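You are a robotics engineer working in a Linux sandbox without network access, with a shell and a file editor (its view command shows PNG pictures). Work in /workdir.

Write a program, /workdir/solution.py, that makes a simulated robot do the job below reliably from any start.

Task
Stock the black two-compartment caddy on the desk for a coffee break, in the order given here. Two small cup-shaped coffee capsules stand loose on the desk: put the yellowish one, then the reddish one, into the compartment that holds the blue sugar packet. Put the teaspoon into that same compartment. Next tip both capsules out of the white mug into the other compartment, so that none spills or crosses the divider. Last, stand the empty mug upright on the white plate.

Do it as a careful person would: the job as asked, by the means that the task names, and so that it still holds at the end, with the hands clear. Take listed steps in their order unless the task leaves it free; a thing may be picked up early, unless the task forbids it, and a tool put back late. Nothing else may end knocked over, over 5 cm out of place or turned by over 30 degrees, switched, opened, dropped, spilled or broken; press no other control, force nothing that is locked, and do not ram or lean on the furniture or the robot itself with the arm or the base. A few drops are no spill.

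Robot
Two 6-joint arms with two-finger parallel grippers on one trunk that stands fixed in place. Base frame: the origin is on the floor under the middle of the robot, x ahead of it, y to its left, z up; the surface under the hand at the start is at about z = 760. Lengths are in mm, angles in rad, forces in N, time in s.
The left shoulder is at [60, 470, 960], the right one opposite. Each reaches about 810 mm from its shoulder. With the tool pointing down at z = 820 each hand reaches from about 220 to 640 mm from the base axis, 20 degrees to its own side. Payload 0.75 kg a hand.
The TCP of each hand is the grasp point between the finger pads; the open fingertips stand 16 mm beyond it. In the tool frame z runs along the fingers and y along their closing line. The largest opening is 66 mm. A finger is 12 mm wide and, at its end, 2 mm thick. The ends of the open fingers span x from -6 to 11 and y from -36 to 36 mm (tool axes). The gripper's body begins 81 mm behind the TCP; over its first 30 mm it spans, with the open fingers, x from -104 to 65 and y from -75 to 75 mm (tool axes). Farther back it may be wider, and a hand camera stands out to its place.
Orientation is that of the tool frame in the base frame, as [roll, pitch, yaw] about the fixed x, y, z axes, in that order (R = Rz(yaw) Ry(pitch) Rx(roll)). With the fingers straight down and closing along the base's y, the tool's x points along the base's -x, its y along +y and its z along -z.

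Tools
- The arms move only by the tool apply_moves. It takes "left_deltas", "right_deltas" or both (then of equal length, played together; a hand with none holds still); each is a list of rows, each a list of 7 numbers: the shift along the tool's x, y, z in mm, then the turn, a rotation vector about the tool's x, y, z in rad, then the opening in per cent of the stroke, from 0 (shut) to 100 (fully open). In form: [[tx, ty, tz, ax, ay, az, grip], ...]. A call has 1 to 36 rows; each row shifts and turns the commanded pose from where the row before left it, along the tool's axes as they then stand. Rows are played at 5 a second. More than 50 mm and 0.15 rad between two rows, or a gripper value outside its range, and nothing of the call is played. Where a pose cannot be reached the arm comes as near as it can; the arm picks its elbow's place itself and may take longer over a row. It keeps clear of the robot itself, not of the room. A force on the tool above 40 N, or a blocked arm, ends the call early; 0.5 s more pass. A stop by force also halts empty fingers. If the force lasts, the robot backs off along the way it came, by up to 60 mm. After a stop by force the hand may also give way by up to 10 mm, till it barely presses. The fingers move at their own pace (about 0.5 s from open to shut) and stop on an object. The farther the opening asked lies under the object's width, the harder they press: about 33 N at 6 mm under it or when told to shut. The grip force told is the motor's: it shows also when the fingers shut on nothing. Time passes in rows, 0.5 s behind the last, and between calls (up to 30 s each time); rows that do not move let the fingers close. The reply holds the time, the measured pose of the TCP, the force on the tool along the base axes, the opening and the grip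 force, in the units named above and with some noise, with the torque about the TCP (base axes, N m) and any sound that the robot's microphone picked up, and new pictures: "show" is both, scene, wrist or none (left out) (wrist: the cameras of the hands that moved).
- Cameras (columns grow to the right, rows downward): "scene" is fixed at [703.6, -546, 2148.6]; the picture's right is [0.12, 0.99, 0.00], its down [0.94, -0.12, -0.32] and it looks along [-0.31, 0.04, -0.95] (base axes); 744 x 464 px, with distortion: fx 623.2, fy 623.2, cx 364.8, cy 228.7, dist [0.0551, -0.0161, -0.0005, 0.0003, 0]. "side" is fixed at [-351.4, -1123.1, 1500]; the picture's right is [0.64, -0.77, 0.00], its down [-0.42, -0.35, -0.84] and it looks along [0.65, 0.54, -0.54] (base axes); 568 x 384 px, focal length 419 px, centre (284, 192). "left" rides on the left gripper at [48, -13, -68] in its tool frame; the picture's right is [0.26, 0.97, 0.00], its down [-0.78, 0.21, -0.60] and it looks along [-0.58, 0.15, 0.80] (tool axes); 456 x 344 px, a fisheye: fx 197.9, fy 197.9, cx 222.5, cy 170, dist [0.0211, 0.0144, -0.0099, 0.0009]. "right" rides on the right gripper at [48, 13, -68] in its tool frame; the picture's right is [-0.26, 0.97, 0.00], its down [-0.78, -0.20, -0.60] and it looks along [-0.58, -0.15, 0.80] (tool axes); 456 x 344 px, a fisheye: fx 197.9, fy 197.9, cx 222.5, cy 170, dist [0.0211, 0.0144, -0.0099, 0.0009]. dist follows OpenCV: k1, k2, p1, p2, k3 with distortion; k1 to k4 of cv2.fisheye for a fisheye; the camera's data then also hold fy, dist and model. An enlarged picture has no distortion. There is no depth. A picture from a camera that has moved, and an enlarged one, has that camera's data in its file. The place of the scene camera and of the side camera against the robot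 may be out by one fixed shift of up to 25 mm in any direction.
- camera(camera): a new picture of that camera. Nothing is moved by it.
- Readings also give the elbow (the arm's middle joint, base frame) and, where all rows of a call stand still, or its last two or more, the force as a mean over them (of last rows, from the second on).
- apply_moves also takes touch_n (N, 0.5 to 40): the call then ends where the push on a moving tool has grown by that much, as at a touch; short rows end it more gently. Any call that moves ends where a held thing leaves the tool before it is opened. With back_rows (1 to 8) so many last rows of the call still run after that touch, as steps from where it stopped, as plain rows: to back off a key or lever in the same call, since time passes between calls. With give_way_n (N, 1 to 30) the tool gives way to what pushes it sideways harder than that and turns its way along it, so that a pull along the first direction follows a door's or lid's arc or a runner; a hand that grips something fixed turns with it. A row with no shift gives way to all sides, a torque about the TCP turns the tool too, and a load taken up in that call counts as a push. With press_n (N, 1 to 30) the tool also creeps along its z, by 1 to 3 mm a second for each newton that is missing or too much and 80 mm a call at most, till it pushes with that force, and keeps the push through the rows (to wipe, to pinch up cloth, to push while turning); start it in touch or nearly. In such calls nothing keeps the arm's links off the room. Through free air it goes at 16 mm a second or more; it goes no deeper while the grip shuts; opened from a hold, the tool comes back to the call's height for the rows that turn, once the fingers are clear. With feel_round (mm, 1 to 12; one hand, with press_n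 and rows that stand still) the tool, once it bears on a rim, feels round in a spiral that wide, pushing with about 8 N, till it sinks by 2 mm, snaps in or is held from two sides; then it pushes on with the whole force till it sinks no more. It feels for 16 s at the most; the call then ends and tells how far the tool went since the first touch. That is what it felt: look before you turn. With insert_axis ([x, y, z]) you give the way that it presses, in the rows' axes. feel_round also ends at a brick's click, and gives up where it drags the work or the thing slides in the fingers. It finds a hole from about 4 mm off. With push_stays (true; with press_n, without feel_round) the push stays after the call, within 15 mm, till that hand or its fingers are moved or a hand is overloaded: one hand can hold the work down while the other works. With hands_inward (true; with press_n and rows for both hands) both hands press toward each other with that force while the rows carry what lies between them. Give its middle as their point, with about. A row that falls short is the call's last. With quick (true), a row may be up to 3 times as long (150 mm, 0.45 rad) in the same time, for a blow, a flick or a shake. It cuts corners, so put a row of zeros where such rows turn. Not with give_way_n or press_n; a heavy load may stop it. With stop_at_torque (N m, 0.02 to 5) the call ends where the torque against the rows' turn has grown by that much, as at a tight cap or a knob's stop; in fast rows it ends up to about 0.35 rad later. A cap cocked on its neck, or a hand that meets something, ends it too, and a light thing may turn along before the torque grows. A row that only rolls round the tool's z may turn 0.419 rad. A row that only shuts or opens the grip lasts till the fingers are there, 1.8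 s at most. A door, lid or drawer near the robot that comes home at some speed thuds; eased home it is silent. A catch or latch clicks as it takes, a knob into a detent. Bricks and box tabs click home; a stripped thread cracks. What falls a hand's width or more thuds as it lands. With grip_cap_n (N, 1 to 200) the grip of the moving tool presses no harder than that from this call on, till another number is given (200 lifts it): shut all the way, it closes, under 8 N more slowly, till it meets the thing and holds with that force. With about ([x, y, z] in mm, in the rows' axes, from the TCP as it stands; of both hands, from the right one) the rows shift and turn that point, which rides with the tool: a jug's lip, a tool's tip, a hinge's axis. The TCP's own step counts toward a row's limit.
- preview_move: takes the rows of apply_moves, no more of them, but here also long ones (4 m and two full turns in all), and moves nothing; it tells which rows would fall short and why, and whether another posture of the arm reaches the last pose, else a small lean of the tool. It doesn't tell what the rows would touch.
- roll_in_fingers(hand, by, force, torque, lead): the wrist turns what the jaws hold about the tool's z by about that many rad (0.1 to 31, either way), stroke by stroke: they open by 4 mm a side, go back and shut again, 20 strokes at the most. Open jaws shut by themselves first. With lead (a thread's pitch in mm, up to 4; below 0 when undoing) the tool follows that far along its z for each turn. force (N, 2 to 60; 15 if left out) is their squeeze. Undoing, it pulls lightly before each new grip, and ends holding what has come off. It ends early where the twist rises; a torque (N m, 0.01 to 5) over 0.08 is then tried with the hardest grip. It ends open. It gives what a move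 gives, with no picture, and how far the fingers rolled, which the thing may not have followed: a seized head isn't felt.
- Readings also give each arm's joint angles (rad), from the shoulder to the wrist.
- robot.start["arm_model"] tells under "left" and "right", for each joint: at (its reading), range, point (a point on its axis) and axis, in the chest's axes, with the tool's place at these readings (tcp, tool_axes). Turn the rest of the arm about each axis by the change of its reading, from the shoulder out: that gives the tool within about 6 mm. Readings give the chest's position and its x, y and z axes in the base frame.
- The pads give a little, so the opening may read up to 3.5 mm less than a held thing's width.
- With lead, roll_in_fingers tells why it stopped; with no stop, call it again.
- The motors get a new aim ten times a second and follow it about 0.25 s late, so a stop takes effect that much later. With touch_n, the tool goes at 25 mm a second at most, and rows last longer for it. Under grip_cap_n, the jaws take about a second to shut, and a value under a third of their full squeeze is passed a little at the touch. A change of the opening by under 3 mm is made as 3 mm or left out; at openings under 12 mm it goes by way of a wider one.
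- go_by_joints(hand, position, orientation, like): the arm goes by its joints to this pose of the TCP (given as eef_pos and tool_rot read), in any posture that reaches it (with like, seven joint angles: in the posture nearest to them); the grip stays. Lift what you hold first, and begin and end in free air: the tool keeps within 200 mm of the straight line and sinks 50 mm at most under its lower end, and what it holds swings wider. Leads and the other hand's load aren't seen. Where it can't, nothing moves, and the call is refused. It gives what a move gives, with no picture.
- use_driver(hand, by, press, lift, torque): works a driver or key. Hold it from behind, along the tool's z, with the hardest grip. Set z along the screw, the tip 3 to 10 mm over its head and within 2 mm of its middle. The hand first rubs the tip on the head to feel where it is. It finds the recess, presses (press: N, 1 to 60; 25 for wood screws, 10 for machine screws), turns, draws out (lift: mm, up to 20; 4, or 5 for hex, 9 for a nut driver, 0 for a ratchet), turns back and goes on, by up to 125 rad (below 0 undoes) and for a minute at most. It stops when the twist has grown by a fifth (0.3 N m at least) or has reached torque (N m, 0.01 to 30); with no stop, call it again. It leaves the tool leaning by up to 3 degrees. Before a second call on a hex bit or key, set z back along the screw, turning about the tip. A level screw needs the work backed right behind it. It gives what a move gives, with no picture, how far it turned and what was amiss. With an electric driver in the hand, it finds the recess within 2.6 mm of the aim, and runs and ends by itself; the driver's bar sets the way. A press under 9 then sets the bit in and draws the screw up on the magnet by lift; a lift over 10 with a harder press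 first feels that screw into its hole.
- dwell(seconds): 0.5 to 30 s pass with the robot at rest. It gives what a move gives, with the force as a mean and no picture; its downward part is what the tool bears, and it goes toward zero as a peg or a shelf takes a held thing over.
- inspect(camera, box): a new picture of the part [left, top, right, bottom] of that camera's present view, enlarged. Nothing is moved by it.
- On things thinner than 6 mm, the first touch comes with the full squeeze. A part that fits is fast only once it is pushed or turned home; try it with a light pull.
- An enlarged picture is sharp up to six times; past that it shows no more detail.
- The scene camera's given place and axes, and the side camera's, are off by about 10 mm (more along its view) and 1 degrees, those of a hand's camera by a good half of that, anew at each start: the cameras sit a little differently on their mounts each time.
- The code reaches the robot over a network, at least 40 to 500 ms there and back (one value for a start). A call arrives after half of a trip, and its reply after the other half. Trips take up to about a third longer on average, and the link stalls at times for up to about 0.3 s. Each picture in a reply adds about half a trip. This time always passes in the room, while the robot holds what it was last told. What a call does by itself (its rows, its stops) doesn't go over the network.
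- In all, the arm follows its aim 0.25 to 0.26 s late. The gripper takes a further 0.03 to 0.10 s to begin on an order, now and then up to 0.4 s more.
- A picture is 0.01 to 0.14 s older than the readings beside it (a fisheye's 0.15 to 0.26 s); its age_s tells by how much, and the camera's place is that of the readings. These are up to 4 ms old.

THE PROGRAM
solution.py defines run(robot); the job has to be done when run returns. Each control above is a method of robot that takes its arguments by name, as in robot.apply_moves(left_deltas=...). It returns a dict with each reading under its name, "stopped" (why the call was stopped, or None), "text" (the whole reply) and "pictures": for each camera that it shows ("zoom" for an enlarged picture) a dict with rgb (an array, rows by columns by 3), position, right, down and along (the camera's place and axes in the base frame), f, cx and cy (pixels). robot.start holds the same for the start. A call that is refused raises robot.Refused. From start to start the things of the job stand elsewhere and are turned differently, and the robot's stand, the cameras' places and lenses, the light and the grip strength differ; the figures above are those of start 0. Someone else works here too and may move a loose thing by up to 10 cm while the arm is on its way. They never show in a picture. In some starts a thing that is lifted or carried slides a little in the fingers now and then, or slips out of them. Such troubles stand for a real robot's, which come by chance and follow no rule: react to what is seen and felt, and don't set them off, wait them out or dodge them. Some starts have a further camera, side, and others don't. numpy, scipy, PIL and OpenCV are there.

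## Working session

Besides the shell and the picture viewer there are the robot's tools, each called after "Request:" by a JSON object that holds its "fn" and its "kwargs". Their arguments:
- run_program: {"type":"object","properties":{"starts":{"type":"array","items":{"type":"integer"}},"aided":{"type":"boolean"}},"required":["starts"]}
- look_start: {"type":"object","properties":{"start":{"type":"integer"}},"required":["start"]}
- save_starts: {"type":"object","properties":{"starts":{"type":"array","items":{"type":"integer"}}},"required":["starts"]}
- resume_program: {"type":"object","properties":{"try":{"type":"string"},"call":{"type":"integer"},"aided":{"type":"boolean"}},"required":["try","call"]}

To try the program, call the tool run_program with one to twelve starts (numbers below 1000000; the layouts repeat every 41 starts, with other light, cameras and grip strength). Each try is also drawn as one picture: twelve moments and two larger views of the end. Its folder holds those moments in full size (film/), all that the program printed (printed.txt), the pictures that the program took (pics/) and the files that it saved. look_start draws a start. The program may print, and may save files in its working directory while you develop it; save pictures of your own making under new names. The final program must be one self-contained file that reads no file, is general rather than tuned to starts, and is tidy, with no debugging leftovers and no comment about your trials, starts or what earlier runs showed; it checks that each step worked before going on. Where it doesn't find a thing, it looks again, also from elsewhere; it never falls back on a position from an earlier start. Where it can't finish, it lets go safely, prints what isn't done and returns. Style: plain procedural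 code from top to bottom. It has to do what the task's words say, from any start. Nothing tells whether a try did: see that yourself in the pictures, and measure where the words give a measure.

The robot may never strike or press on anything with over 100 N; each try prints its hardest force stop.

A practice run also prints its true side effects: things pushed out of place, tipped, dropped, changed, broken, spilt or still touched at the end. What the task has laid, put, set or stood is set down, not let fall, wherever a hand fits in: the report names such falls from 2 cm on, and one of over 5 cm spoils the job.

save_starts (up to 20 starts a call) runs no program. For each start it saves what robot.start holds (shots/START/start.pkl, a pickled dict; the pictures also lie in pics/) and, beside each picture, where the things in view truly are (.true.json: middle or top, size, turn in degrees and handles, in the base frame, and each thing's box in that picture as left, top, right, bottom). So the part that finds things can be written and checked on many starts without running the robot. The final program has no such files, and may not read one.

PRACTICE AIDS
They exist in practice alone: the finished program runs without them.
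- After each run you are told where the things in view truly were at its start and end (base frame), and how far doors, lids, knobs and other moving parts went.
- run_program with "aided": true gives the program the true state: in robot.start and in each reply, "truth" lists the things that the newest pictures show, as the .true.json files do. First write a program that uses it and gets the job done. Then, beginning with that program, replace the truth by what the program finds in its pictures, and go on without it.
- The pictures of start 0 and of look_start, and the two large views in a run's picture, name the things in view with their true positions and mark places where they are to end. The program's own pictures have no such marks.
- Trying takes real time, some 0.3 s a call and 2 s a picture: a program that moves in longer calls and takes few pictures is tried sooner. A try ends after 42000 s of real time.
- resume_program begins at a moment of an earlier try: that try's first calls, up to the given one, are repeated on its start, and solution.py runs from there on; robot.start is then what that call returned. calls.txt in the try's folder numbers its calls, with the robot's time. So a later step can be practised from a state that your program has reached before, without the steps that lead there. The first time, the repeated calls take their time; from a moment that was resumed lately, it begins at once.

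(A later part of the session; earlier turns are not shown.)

```bash
cd /workdir && ls && wc -l src/*.py && ls runs | tail -20
```

```text
__pycache__
build.sh
dev
keep
pics
runs
shots
solution.py
src
src_v1
src_v2
src_v3
src_v4
src_v5
start0
  124 src/10_base.py
  390 src/20_vision.py
  127 src/25_small.py
  195 src/30_plan.py
  209 src/32_grasp.py
  164 src/35_move.py
  364 src/40_task.py
 1573 total
045_start173
046_start166
047_start166
048_start160
048_start165
048_start166
049_start173
050_start174
050_start175
050_start176
050_start177
050_start178
050_start179
050_start180
050_start181
050_start182
050_start183
050_start184
050_start185
051_start179
```

```bash
cd /workdir && cat src/40_task.py
```

```text
# ---------------------------------------------------------------- finding things

def folded(bearing):
    """The posture of an arm that is drawn in, with the hand high over the desk."""
    return np.array([bearing, -0.35, 1.65, 0, 1.8, 0])


def park(world, hands):
    """Fold the arms and swing them away from the caddy."""
    for hand in hands:
        towards = world["spots"]["caddy"][:2] - SHOULDER[hand][:2]
        goal = folded(np.clip(np.arctan2(towards[1], towards[0]) - MIRROR[hand] * 1.4, -2.2, 2.2))
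        if np.abs(joints(world, hand) - goal).max() > 0.1:
            travel(world, hand, goal)


def make_room(world, hand):
    park(world, [other for other in world["hands"] if other != hand])


def holder(world, name):
    return next((hand for hand, arm in world["arms"].items() if arm["holds"] == name), None)


def survey(world):
    """Find the caddy, the plate and the mug, and give the scene camera's last shot. While one of them
    doesn't show, the folded arms swing on, which uncovers the desk and lets their cameras look too."""
    missing, sources = [name for name in SHAPES if not holder(world, name)], ["scene"]
    for bearing, least in zip((-2.0, -1.3, -0.6, 0.1, 0.8, -2.0, 0.0), (0.64, 0.64, 0.6, 0.6, 0.6, 0.6, 0.35)):
        shots = [snap(world, source) for source in sources]
        missing = [name for name in missing if not any(find_large(world, shot, name, least) for shot in shots)]
        if not missing:
            return shots[0]
        for hand in SHOULDER:
            follow(world, hand, np.linspace(joints(world, hand), folded(MIRROR[hand] * bearing)))
        sources = ["scene", *SHOULDER]
    raise Trouble(f"the {missing[0]} is not to be seen")


def calibrate(world, overview):
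    """Look at the caddy from several postures to learn where the hands and cameras truly are; gives the shots."""
    spots, shots = world["spots"], [overview]
    for hand in world["hands"]:
        make_room(world, hand)
        postures = [posture for target in placed(spots["caddy"], xyz(-40, [-140, 140], 40))
                    for posture in viewpoints(world, hand, target, (290, 480), 5)]
        while postures:
            postures.sort(key=lambda q: np.abs(q - joints(world, hand)).max())
            travel(world, hand, postures.pop(0))
            shots.append(snap(world, hand))
    cams = [corrected(shot, world["errors"]) for shot in shots]
    cams[1:] = [align(cam, spots) for cam in cams[1:]]
    sources, names = ["scene", *world["hands"]], list(SHAPES)
    adjust(world, shots, [[find_edges(cam, spots, name, 3) for name in names] for cam in cams], sources, names, 5)
    refine(world, shots, sources, names, (6, 3, 2))
    if np.percentile([agreement(world, shot, "caddy") for shot in shots], 25) < 0.6:
        raise Trouble("the cameras don't agree on where the caddy is")
    return shots


def get_bearings(world):
    """Find the large things and the sugar, and calibrate the arms that can reach the caddy."""
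    world["errors"] = {source: 0 * spread for source, spread in ERROR_SPREAD.items()}
    park(world, world["hands"])
    shot = survey(world)
    refine(world, [shot], ["scene"], list(SHAPES), (8, 4, 2))
    map_clutter(world, corrected(shot, world["errors"]))
    world["hands"] = [hand for hand in ("right", "left") if apart(world["spots"]["caddy"], SHOULDER[hand]) < 780]
    for shot in calibrate(world, shot):
        sugar = spot_sugar(world, corrected(shot, world["errors"]))
        if sugar is not None:
            world["sugar"] = sugar
            return
    raise Trouble("the sugar packet is not to be seen")


def overview(world):
    """Park the arms and bring the picture of the desk up to date; gives the scene camera's view."""
    park(world, world["hands"])
    cam = corrected(survey(world), world["errors"])
    map_clutter(world, cam)
    return cam


def sights(world, places):
    """Views of the desk: first the scene camera's, then those of a hand's camera from round each place."""
    yield overview(world), world["spots"]["caddy"], [450, 700]
    for place in places:
        hand = min(world["hands"], key=lambda hand: apart(place, SHOULDER[hand]))
        make_room(world, hand)
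        steep = 0.97 if compartment(world, place) else 0.85
        for posture in viewpoints(world, hand, placed(place, [0, 0, 0]), (240, 380), 3, steep):
            travel(world, hand, posture)
            yield look(world, hand), place, 200


def search(world, cam, name, centre, half, least):
    """Bring the place of a small thing up to date; tells whether the camera sees it within `half` of `centre`.
    Look-alikes count for less: what was seen beside the thing itself, and what a close look did not bear out."""
    found, doubted = [], world["doubted"][name]
    for score, spot in spot_small(world, cam, name, centre, half, 2.5):
        if score > 0.6 * max([least] + [rank for rank, *_ in found]):
            score, spot = spot_small(world, sharpen(world, cam, spot, 110), name, spot, 15, 1.0)[0]
            found.append((score - 0.3 * any(apart(spot, old) < 15 for old in doubted), score, spot))
    rank, score, best = max(found, key=lambda f: f[0], default=(0, 0, None))
    if rank < least:
        return False
    world["spots"][name] = best
    world["evidence"][name] += score
    world["doubted"][name] = [spot for spot in doubted + [spot for *_, spot in found] if apart(spot, best) > 30]
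    erase_clutter(world, name)
    return True


def find_small(world, name):
    """Look for a small thing till it shows: all over the desk, where it last was, beside the caddy and in it.
    One that was let go in its compartment and shows nowhere else lies hidden there."""
    places = [placed(world["spots"]["caddy"], [-40, np.sign(world["sugar"][1]) * v, 0]) for v in (280, 60, -280)]
    if name in world["spots"]:
        places.insert(0, world["spots"][name])
    inside, world["evidence"][name] = stowed(world, name), 0
    for cam, centre, half in sights(world, places):
        if inside and search(world, cam, name, world["spots"][name], 40, 0.25):
            return
        if search(world, cam, name, centre, half, 0.75 if inside else 0.6):
            return
    if not inside:
        world["doubted"][name].clear()
        raise Trouble(f"the {name} is not to be seen")


def shift_of(world, hand, name):
    """Look at a thing again; tells how far it is from where it was thought to be.
    The more clearly a small thing has shown before, the poorer a view of it will do."""
    old = world["spots"][name]
    if name in SHAPES:
        sources = {"caddy": ["scene", hand], "plate": [hand, "scene"], "mug": [hand]}[name]
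        seen = any(find_large(world, snap(world, source), name) for source in sources)
    else:
        cam, least = look(world, hand), max(1.15 - world["evidence"][name], 0.3)
        seen = search(world, cam, name, old, 15, least) or search(world, cam, name, old, 130, 0.75)
        world["doubted"][name] += [] if seen else [old]
    if not seen:
        raise Trouble(f"the {name} is no longer where it was")
    new, lever = world["spots"][name], {"caddy": 120, "mug": 35, "teaspoon": 30, "plate": 0}.get(name, 12)
    return np.hypot(apart(new, old), lever * wrap(new[2] - old[2]))


# ---------------------------------------------------------------- taking and setting down

def rim_edges(world, hand, tcps, tools):
    """The edges that the hand's camera sees along the held mug's rim, for each of the given grasps."""
    cam, band = dict(look(world, hand), held=[]), balls([ring(r, MUG_HEIGHT, 40) for r in np.arange(29, 48, 1.5)])
    pixels = project(cam, cam["tcp"] + in_hand(band, world["spots"]["mug"], tcps, tools)[..., :3] @ cam["tool"].T)
    image = cv2.GaussianBlur(np.log(cam["rgb"][..., 2].astype(np.float32) + 20), (0, 0), 1)
    light, seen = (sample(layer, pixels).reshape(len(tcps), -1, 40) for layer in (image, open_view(cam)))
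    edges = ramp(np.abs(np.diff(light, axis=1)), 0, 0.2)
    edges = ((edges - edges.mean(1, keepdims=True)) * seen[:, 1:] * seen[:, :-1]).reshape(len(tcps), -1)
    return edges / np.maximum(np.linalg.norm(edges, axis=1, keepdims=True), 2)


def mug_has_slid(world, hand):
    """Whether the hand holds the mug and it has moved in the fingers; if so, its new place there is noted."""
    arm = world["arms"][hand]
    if arm["holds"] != "mug":
        return False
    tcp, axes, edges = arm["rim"]
    slide, pivot = (a.ravel() for a in np.meshgrid(np.arange(0, 42, 1.5), np.arange(-0.4, 0.41, 0.04)))
    tcps, tools = tcp + slide[:, None] * UP, axes @ turn(1, pivot)
    likeness = rim_edges(world, hand, tcps, tools) @ edges * (1 - pivot ** 2)
    moved = np.abs(in_hand(MUG_BALLS, world["spots"]["mug"], tcps, tools) - arm["load"]).max((1, 2)) > 7
    best = np.argmax(likeness)
    if likeness[best] < max(likeness[~moved].max() + 0.1, 0.3):
        return False
    arm.update(holding(world, "mug", tcps[best], tools[best]))
    return True


def hover(world, hand, name, planner, watched):
    """Plan and go to the plan's entry, anew for as long as the watched thing turns out to be elsewhere."""
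    make_room(world, hand)
    like = None
    for _ in range(4):
        plan = planner(world, hand, name, like)
        if plan["slack"] < -1:
            raise Trouble(f"the hand can't get at the {watched}")
        travel(world, hand, plan["entry"])
        shift = np.inf if mug_has_slid(world, hand) else shift_of(world, hand, watched)
        if shift < 8:
            return plan
        like = plan["values"] if shift < 20 else None
    raise Trouble(f"the {watched} doesn't stay in its place")


def take(world, name):
    """Pick a thing up with the hand that suits it best."""
    how = HANDLING[name]
    hand = best_hand(world, name)
    arm = world["arms"][hand]
    plan = hover(world, hand, name, how["grasp"], name)
    arm["opening"] = how["opening"]
    plan = how["grasp"](world, hand, name, plan["values"])
    reach(world, hand, plan["tcp"] - how["pause"] * plan["axes"][:, 2], plan["axes"], 12, 5, grip_cap_n=200)
    if shift_of(world, hand, name) > 10:
        raise Trouble(f"the {name} has moved")
    plan = how["grasp"](world, hand, name, plan["values"])
    reach(world, hand, plan["tcp"], plan["axes"], 8, 3)
    if name == "teaspoon":
        touch_desk(world, hand, plan["tcp"], plan["axes"])
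        for opening in (27, 15) if abs(plan["axes"][2, 1]) > 0.12 else ():      # the lower finger rises as it closes
            set_fingers(world, hand, opening, grip_cap_n=how["squeeze"])
            touch_desk(world, hand, plan["tcp"], plan["axes"])
    if not how["gaps"][0] < set_fingers(world, hand, 0, grip_cap_n=how["squeeze"]) < how["gaps"][1]:
        raise Trouble(f"the fingers missed the {name}")
    tcp, axes = pose(world, hand)
    world["spots"][name] = plan.get("spot", world["spots"][name])
    arm.update(holding(world, name, tcp, axes), entry=plan["entry"])
    if name == "mug":
        arm["rim"] = tcp, axes, rim_edges(world, hand, tcp[None], axes)[0]
    withdraw(world, hand, 10)
    mug_has_slid(world, hand)


def best_hand(world, name):
    def cost(hand):
        plan = HANDLING[name]["grasp"](world, hand, name)
        arms = {hand: holding(world, name, plan["tcp"], plan["axes"])}
        return plan["cost"] + HANDLING[name]["release"](dict(world, arms=arms), hand, name)["cost"]

    return min(world["hands"], key=cost) if len(world["hands"]) > 1 else world["hands"][0]


def set_down(world, hand, plan):
    """From the plan's entry, lower the held thing till it stands, let go and come back."""
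    arm, tcp, axes = world["arms"][hand], plan["tcp"], plan["axes"]
    name, how = arm["holds"], HANDLING[arm["holds"]]
    out = forward(hand, plan["entry"])[0] - tcp
    reach(world, hand, tcp + 28 * out / np.linalg.norm(out), axes, 16, 4)
    advance(world, hand, line(world, hand, tcp - how["lean"] * UP, axes), 6)
    if pose(world, hand)[0][2] > tcp[2] + 18:
        raise Trouble(f"the {name} doesn't come down")
    set_fingers(world, hand, finger_gap(world, hand) + how["slacken"])
    (was, were), (tcp, axes), spot = arm["grasp"], pose(world, hand), world["spots"][name]
    foot, ahead = tcp + (placed(spot, [[0, 0, 0], [1, 0, 0]]) - was) @ were @ axes.T
    world["spots"][name] = np.r_[foot[:2], np.arctan2(*(ahead - foot)[1::-1])]
    arm.update(EMPTY)
    withdraw(world, hand)


# ---------------------------------------------------------------- the steps; each can be taken up again

def stock(world, name):
    """Put a capsule or the spoon into the sugar's compartment."""
    if not holder(world, name):
        find_small(world, name)
        if stowed(world, name):
            return
        take(world, name)
    else:
        overview(world)
    hand = holder(world, name)
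    set_down(world, hand, hover(world, hand, name, HANDLING[name]["release"], "caddy"))
    if not (search(world, look(world, hand), name, world["spots"][name], 40, 0.25) and stowed(world, name)):
        raise Trouble(f"the {name} doesn't show in the compartment")


def tip_out(world):
    """Tip the mug's capsules into the other compartment, little by little so that they leave it slowly.
    If none is heard to land, it is done once more, and steeper."""
    overview(world)
    if not holder(world, "mug"):
        take(world, "mug")
    hand, again, heard = holder(world, "mug"), world["tipped"], ""
    way = hover(world, hand, "mug", plan_pour, "caddy")["way"]
    for part in np.split(way, range(10, len(way))):
        advance(world, hand, part, 12, rest=4)
        heard += world["reply"]["text"]
    world["tipped"] = True
    withdraw(world, hand, 20)
    if not (again or "thud" in heard + world["reply"]["text"]):
        raise Trouble("no capsule was heard to leave the mug")


def stand_mug(world):
    """Stand the mug on the plate."""
    if not holder(world, "mug"):
        overview(world)
        if off_plate(world["spots"]) < 25:
            return
        take(world, "mug")
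    elif not find_large(world, snap(world, "scene"), "plate"):
        overview(world)
    hand = holder(world, "mug")
    plan = hover(world, hand, "mug", plan_stand, "plate")
    set_down(world, hand, plan_stand(world, hand, "mug", plan["values"]))
    shot = snap(world, hand)
    if not (find_large(world, shot, "plate") and find_large(world, shot, "mug") and off_plate(world["spots"]) < 25):
        raise Trouble("the mug doesn't stand on the plate")


def both_tipped(world):
    """Whether both of the mug's capsules show in the compartment without sugar."""
    side, seen = -np.sign(world["sugar"][1]), []
    middle, *ends = placed(world["spots"]["caddy"], xyz([0, -100, 100], 60 * side, 0))
    for cam, _, _ in sights(world, ends):
        for score, spot in spot_small(world, sharpen(world, cam, middle, 190), "teal capsule", middle, 170, 1.5):
            if score > 0.35 and compartment(world, spot) == -1 and all(apart(spot, old) > 25 for old in seen):
                seen.append(spot)
        if len(seen) >= 2:
            return True
    return False


def check_tipped(world):
    """With the hand free to look, count the mug's capsules; gives None or what is amiss.
    One that is missing may have stuck in the mug, which is then tipped and stood once more."""
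    if both_tipped(world):
        return None
    trouble = attempt(world, tip_out) or attempt(world, stand_mug)
    return trouble or (None if both_tipped(world) else "the mug's capsules don't both show in the caddy")


def attempt(world, step, *arguments):
    """Take a step, anew while it goes wrong; gives None once it has worked, or the trouble that keeps coming back."""
    troubles = []
    while not troubles or troubles.count(troubles[-1]) < 5:
        try:
            return step(world, *arguments)
        except (Trouble, world["robot"].Refused) as error:
            troubles.append(str(error) if isinstance(error, Trouble) else "the robot refused a move")
    return troubles[-1]


def clear_hands(world):
    """Put down what is still held, a mug that was tipped on the plate and all else where it was, and park the arms."""
    for hand, arm in world["arms"].items():
        if arm["holds"] == "mug" and world["tipped"]:
            attempt(world, stand_mug)
        if arm["holds"]:
            travel(world, hand, arm["entry"])
            set_down(world, hand, dict(entry=arm["entry"], tcp=arm["grasp"][0], axes=arm["grasp"][1]))
    park(world, world["hands"])


def run(robot):
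    world = dict(robot=robot, reply=robot.start, spots={}, hands=[], tipped=False,
                 doubted={name: [] for name in SMALL}, evidence={},
                 arms={hand: dict(EMPTY, command=read_joints(robot.start, hand), play=np.zeros(6), opening=STROKE,
                                  trail=[]) for hand in SHOULDER})
    steps = [("find the caddy, the mug and the plate", get_bearings),
             *[(f"put the {name} beside the sugar", stock, name) for name in SMALL],
             ("tip the mug out into the other compartment", tip_out),
             ("stand the mug on the plate", stand_mug),
             ("have both of the mug's capsules in the other compartment", check_tipped)]
    for done, (_, *step) in enumerate(steps):
        trouble = attempt(world, *step)
        if trouble:
            print(f"Not done, because {trouble}: " + "; ".join(text for text, *_ in steps[done:]))
            break
    trouble = attempt(world, clear_hands)
    if trouble:
        print(f"Not done, because {trouble}: clear the hands")
```

```bash
cd /workdir && cat src/25_small.py src/35_move.py
```

```text
# ---------------------------------------------------------------- the small things

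CAPSULE = [np.vstack([ring(17, 0, 12), ring(17, 2, 12)]), np.vstack([ring(14.5, 2, 12), ring(11.5, 27, 12)])]
LID_UP = [part * [1, 1, -1] + [0, 0, 27] for part in CAPSULE]
LYING = [part @ turn(1, 1.78).T + [-13, 0, 16.6] for part in       # the body, then the pale ends and the band on top
         CAPSULE + [xyz(-13, [-8, 8, 8, -8], [z0, z0, z1, z1]) for z0, z1 in ((0, 6), (22, 26), (11, 18))]]
SPOON = [np.vstack([ring(1, 10, 12) * [23, 14, 1] + [46, 0, 0], [46, 0, 0]]),
         np.vstack([oblong(8, 24, -2.5, 2.5, 12), oblong(-70, -52, -5, 5, 2)])]
SMALL = {"yellow capsule": CAPSULE, "red capsule": CAPSULE, "teaspoon": SPOON}
TINT = {"yellow capsule": -1, "red capsule": 1}


def silhouette(view, parts):
    """Mask of the top view's cells that the parts cover."""
    return sample(covered(view["cam"], parts), project(view["cam"], view["points"])) > 0.5


def large_parts(world, names=tuple(SHAPES)):
    return [placed(world["spots"][name], part) for name in names for part in SHAPES[name]]


def compartment(world, points):
    """1 for places in the sugar's compartment, -1 for those in the other, 0 elsewhere."""
    u, v, _ = np.moveaxis(local(world["spots"]["caddy"], points), -1, 0)
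    return np.sign(v * world["sugar"][1]) * ((np.abs(u) < 160) & (np.abs(np.abs(v) - 60) < 51))


def stowed(world, name):
    return name in world["spots"] and compartment(world, world["spots"][name]) == 1


def above_floor(view, value, inside):
    """By how much a value of each cell inside the caddy exceeds that of the floor and the walls round it."""
    value = np.where(inside, value, np.median(value[inside]) if inside.any() else 0)
    skip = round(6 / view["step"])
    return inside * (value - cv2.resize(ndimage.median_filter(value[::skip, ::skip], 13), value.shape[::-1]))


def spot_small(world, cam, name, centre, half, step, count=4):
    """Likely places of the spoon or a capsule (yellow, red or, in the caddy, teal) within `half` of `centre`, on the desk
    or in the caddy, best first: [(score, spot)]. A capsule has a yaw only if it lies on its side."""
    size = 110 if name == "teaspoon" else 60
    view = top_view(cam, centre, np.add(half, size), 10, step)
    caddy, mouth = large_parts(world, ["caddy"]), placed(world["spots"]["caddy"], rounded(172, 122, 30, CADDY_RIM))
    desk = ~ndimage.binary_dilation(silhouette(view, large_parts(world, ["caddy", "plate"])), iterations=round(5 / step))
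    inside = silhouette(view, [mouth]) & ~silhouette(view, caddy[2:]) & (view["seen"] > 0)
    lighter = above_floor(view, np.log(view["rgb"].max(-1) + 6), inside)
    pale = view["pale"] * desk + ramp(lighter, 0.1, 0.35)
    image = np.maximum(pale, view["unlike"] * desk)
    view["seen"] = view["seen"] * (desk | inside)
    tint = view["tint"] * ramp(np.abs(view["tint"]), 0.1, 0.25) * (1 - view["blue"]) * desk
    tint += above_floor(view, view["tint"], inside) * pale
    teal = np.maximum(above_floor(view, view["greener"], inside) - 0.06, 0.025 * pale)      # a lid shows no colour
    tint = np.clip(TINT[name] * tint if name in TINT else teal, -0.5, 0.5)

    def masks(shape, yaw):
        parts = [sketch(view, [part @ turn(2, yaw).T], centre, size) for part in shape]
        whole = parts[0] | parts[1]
        return parts, whole, share(view, image, surround(view, whole, 2 + step, 8 + step), 0.2)

    def spoon(parts, _, outside):
        bowl = share(view, image + ramp(-lighter, 0.1, 0.3), parts[0], 0.3)
        return np.sqrt(np.abs(bowl * share(view, image, parts[1], 0.3))) - 1.5 * outside

    def upright(parts, whole, outside):
        rows, cols = np.indices(whole.shape) - np.reshape(ndimage.center_of_mass(whole), (2, 1, 1))
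        sector = np.floor(np.arctan2(rows, cols) * 3 / np.pi) % 6
        pale_all_round = np.min([share(view, pale, whole & (sector == i), 0.3) for i in range(6)], 0)
        tinted = share(view, tint, surround(view, ~whole, 4, 99), 0)
        steep = parts[0].sum() / whole.sum()        # from the side, the coloured band shows in place of the pale top
        filled = share(view, image, whole & ~surround(view, ~whole, 5 + step, 99))
        return (filled - outside) * ramp(pale_all_round, 0, 0.45 * steep) * ramp(tinted, 0, 0.045)

    def lying(parts, whole, outside):
        ends = np.minimum(share(view, pale, parts[2], 0.3), share(view, pale, parts[3], 0.3))
        return (share(view, image, whole) - outside) * ramp(ends, 0, 0.7) * ramp(share(view, tint, parts[4], 0), 0, 0.2)

    turns = np.radians(np.arange(4, 361, 4))
    poses = ([(spoon, SPOON, yaw, 1.15) for yaw in turns] if name == "teaspoon" else
             [(upright, CAPSULE, 0, 1), (upright, LID_UP, 0, 0.85)] + [(lying, LYING, yaw, 0.9) for yaw in turns[::3]])
    score, facing = np.full(image.shape, -1.0), np.zeros(image.shape)
    for match, shape, yaw, weight in poses:
        new = weight * match(*masks(shape, yaw))
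        facing[new > score] = yaw
        score = np.maximum(score, new)
    score *= near(view, centre, half) & (~inside | (compartment(world, view["points"]) != 0))
    found = []
    for _ in range(count):
        found.append(best_place(view, score, facing.flat[np.argmax(score)]))
        score[near(view, found[-1][1], size / 3)] = 0
    return found


def spot_sugar(world, cam):
    """Place of the blue packet in the caddy's frame, or None."""
    view = top_view(cam, world["spots"]["caddy"], 230, CADDY_RIM, 3)
    at = local(world["spots"]["caddy"], view["points"])
    blue = view["blue"] * view["seen"] * np.all(np.abs(at[..., :2]) < [175, 125], -1)
    patches, count = ndimage.label(blue > 0.5)
    largest = max((patches == i + 1 for i in range(count)), key=np.sum, default=patches > 0)
    return at[largest].mean(0) if largest.sum() * view["step"] ** 2 > 600 else None


def map_clutter(world, cam):
    """Note what else stands on the desk. Narrow things count as low; broad bright ones count as tall,
    and so does the back of the desk where the picture doesn't show it."""
    view = top_view(cam, world["spots"]["caddy"], 800, 0, 4)
    ours = ndimage.binary_dilation(silhouette(view, large_parts(world)), iterations=4)
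    back = local(world["spots"]["caddy"], view["points"])[..., 0]
    unknown = (sample(lens_mask(cam), project(cam, view["points"])) < 1) & (back > 120)
    other = ndimage.binary_opening((view["unlike"] * (1 - view["dark"]) * view["seen"] > 0.7) & ~ours & (back > -150))
    solid = ndimage.binary_fill_holes(other | ndimage.binary_dilation(unknown, iterations=4))
    patches, count = ndimage.label(other & (ndimage.distance_transform_edt(solid) * view["step"] > 40))
    bright = [i for i in range(1, count + 1) if np.percentile(view["light"][patches == i], 75) > 0.35]
    tall = other & (ndimage.distance_transform_edt(~np.isin(patches, bright)) * view["step"] < 60)
    tall = ndimage.binary_dilation(tall, iterations=4) | unknown & ~ndimage.binary_dilation(ours, iterations=12)
    world["clutter"] = dict(view=view, layers=[(other, 50), (tall, 350)])


def erase_clutter(world, name):
    """Take a small thing of the job out of the clutter."""
    clutter = world["clutter"]
    mask = silhouette(clutter["view"], [placed(world["spots"][name], part) for part in SMALL[name]])
    keep = ~ndimage.binary_dilation(mask, iterations=4)
    clutter["layers"] = [(layer & keep, height) for layer, height in clutter["layers"]]


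# ---------------------------------------------------------------- moving and looking

DEAD_BAND = np.array([4, 30, 10, 5, 7, 5]) / 1000      # by how much a joint's command turns back before the joint does
EMPTY = dict(holds=None, load=NOTHING, upright=None)


class Trouble(Exception):
    """A step went wrong and may be tried again."""


def joints(world, hand):
    """The arm's true joint angles."""
    return read_joints(world["reply"], hand) + world["errors"][hand][:6]


def pose(world, hand):
    return forward(hand, joints(world, hand))[:2]


def finger_gap(world, hand):
    return world["reply"][hand + "_finger_gap"]


def rows_between(hand, q):
    """Shifts and turns, in the tool's axes, from each posture to the next."""
    tcp, axes, _ = forward(hand, q)
    back = np.swapaxes(axes[:-1], 1, 2)
    return np.c_[carried(back, np.diff(tcp, axis=0)), Rotation.from_matrix(back @ axes[1:]).as_rotvec()]


def row_sizes(rows, shift, angle):
    return np.maximum(np.linalg.norm(rows[:, :3], axis=1) / shift, np.linalg.norm(rows[:, 3:], axis=1) / angle)


def follow(world, hand, way, pace=30, rest=1, **options):
    """Move through true joint angles at `pace` mm a row. The commands lead each joint by its sag and friction."""
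    arm = world["arms"][hand]
    way = np.vstack([joints(world, hand), way])
    sizes = np.maximum(row_sizes(rows_between(hand, way), pace, min(pace / 200, 0.13)),
                       np.abs(np.diff(way, axis=0)).max(1) / 0.15)
    at = np.r_[0, np.cumsum(sizes + 1e-9)]
    way = np.stack([np.interp(np.linspace(0, at[-1], int(at[-1]) + 2), at, q) for q in way.T], 1)
    last, sag, commands = way[0], arm["command"] - way[0] - arm["play"], [arm["command"]]
    for q in way[1:]:
        moves = np.abs(q - last) > 0.002
        arm["play"], last = np.where(moves, np.sign(q - last) * DEAD_BAND / 2, arm["play"]), np.where(moves, q, last)
        step = np.array([commands[-1], np.clip(last + sag + arm["play"], JOINT_LOW, JOINT_HIGH)])
        commands += list(np.linspace(*step, 2 + int(row_sizes(rows_between(hand, step), 48, 0.145)[0]))[1:])
    grip = 100 * arm["opening"] / STROKE
    rows = [[*row, grip] for row in rows_between(hand, np.array(commands + commands[-1:] * rest)).tolist()]
    for first in range(0, len(rows), 36):
        reply = world["reply"] = world["robot"].apply_moves(**{hand + "_deltas": rows[first:first + 36]}, **options)
        arm["command"] = commands[min(first + 36, len(commands) - 1)]
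        if reply["stopped"]:
            arm.update(command=read_joints(reply, hand), play=np.zeros(6))
            world["reply"] = world["robot"].dwell(seconds=2)
        check_grip(world, hand)
        if reply["stopped"]:
            raise Trouble("the arm was stopped")


def check_grip(world, hand):
    arm, name = world["arms"][hand], world["arms"][hand]["holds"]
    if name and finger_gap(world, hand) < HANDLING[name]["gaps"][0]:
        arm.update(EMPTY)
        world["spots"][name] = np.r_[pose(world, hand)[0][:2], world["spots"][name][2]]
        raise Trouble(f"the {name} slipped out of the fingers")


def advance(world, hand, way, pace, **options):
    """Follow a way into a tight place and remember it, to come back out along it."""
    world["arms"][hand]["trail"] += [joints(world, hand), *way]
    follow(world, hand, way, pace, **options)


def withdraw(world, hand, pace=15):
    trail = world["arms"][hand]["trail"]
    if trail:
        nearest = np.argmin(np.abs(trail - joints(world, hand)).max(1))
        follow(world, hand, trail[nearest::-1], pace)
        trail.clear()


def travel(world, hand, goal):
    """Go to a posture through free air; an empty hand opens on the way."""
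    arm = world["arms"][hand]
    if not arm["holds"] and arm["opening"] == 0:
        set_fingers(world, hand, min(finger_gap(world, hand) + 20, STROKE))
    withdraw(world, hand)
    arm["opening"] = 0 if arm["holds"] else STROKE
    follow(world, hand, plan_way(world, hand, goal), 25 if arm["holds"] else 35)


def line(world, hand, tcp, axes):
    """Postures that take the tool straight to a pose."""
    now = joints(world, hand)
    start, tool, _ = forward(hand, now)
    t = np.linspace(0, 1, 12)[:, None]
    way = inverse(hand, start + t * (tcp - start), tool @ spin(t * Rotation.from_matrix(tool.T @ axes).as_rotvec()))[0]
    way[:, 2] = np.maximum(way[:, 2], 0.35)
    return np.unwrap(np.vstack([now, way]), axis=0)


def reach(world, hand, tcp, axes, pace, within, **options):
    """Advance straight to a pose and, unless the hand rests on something, correct what friction has left of the way."""
    advance(world, hand, line(world, hand, tcp, axes), pace, **options)
    for _ in range(2):
        if within < np.linalg.norm(pose(world, hand)[0] - tcp) < 20 and world["reply"][hand + "_wrist_force"][2] < 15:
            follow(world, hand, line(world, hand, tcp, axes), pace)
    if np.linalg.norm(pose(world, hand)[0] - tcp) > within + 6:
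        raise Trouble("something is in the hand's way")


def touch_desk(world, hand, tcp, axes):
    """Lower the hand from a pose till the desk holds it back, then take the pressure off again."""
    def lower(by):
        goal = np.r_[tcp[:2], pose(world, hand)[0][2] - by]
        follow(world, hand, line(world, hand, goal, axes), 5)
        return pose(world, hand)[0][2] - goal[2]

    lag = 0
    for _ in range(5):
        lag = max(lag + lower(5 - lag), 0)
        if lag > 3:
            lower(2 - lag)
            break


def set_fingers(world, hand, opening, **options):
    """Open or close the fingers and wait till they stand still; tells their gap."""
    world["arms"][hand]["opening"] = opening
    for _ in range(6):
        before = finger_gap(world, hand)
        follow(world, hand, joints(world, hand), rest=3, **options)
        if min(abs(finger_gap(world, hand) - before), abs(finger_gap(world, hand) - opening)) < 0.6:
            break
    return finger_gap(world, hand)


def snap(world, source, box=None):
    """A new shot of the scene camera or of a hand's; with a box, that part of it enlarged."""
    robot, arm = world["robot"], world["arms"].get(source)
    reply = robot.inspect(camera=source, box=box) if box else robot.camera(camera=source)
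    shot = shot_of(reply["pictures"]["zoom" if box else source], source, world["reply"])
    if arm and arm["holds"]:
        spot, (tcp, axes) = world["spots"][arm["holds"]], arm["grasp"]
        shot["held"] = [(placed(spot, part) - tcp) @ axes for part in {**SHAPES, **SMALL}[arm["holds"]]]
    return shot


def look(world, source, box=None):
    return corrected(snap(world, source, box), world["errors"])


def sharpen(world, cam, spot, radius):
    """The camera's view of what lies round a spot, enlarged if it is too coarse."""
    point = placed(spot, [0, 0, 10])
    if np.linalg.norm(point - cam["position"]) < cam["f"]:
        return cam
    pixels = project(cam, point + ring(radius, 0, 16))
    size = np.array(cam["rgb"].shape[1::-1])
    low = np.clip(pixels.min(0), 0, size - 40)
    return look(world, cam["source"], [int(v) for v in np.r_[low, np.clip(pixels.max(0), low + 40, size)]])
```

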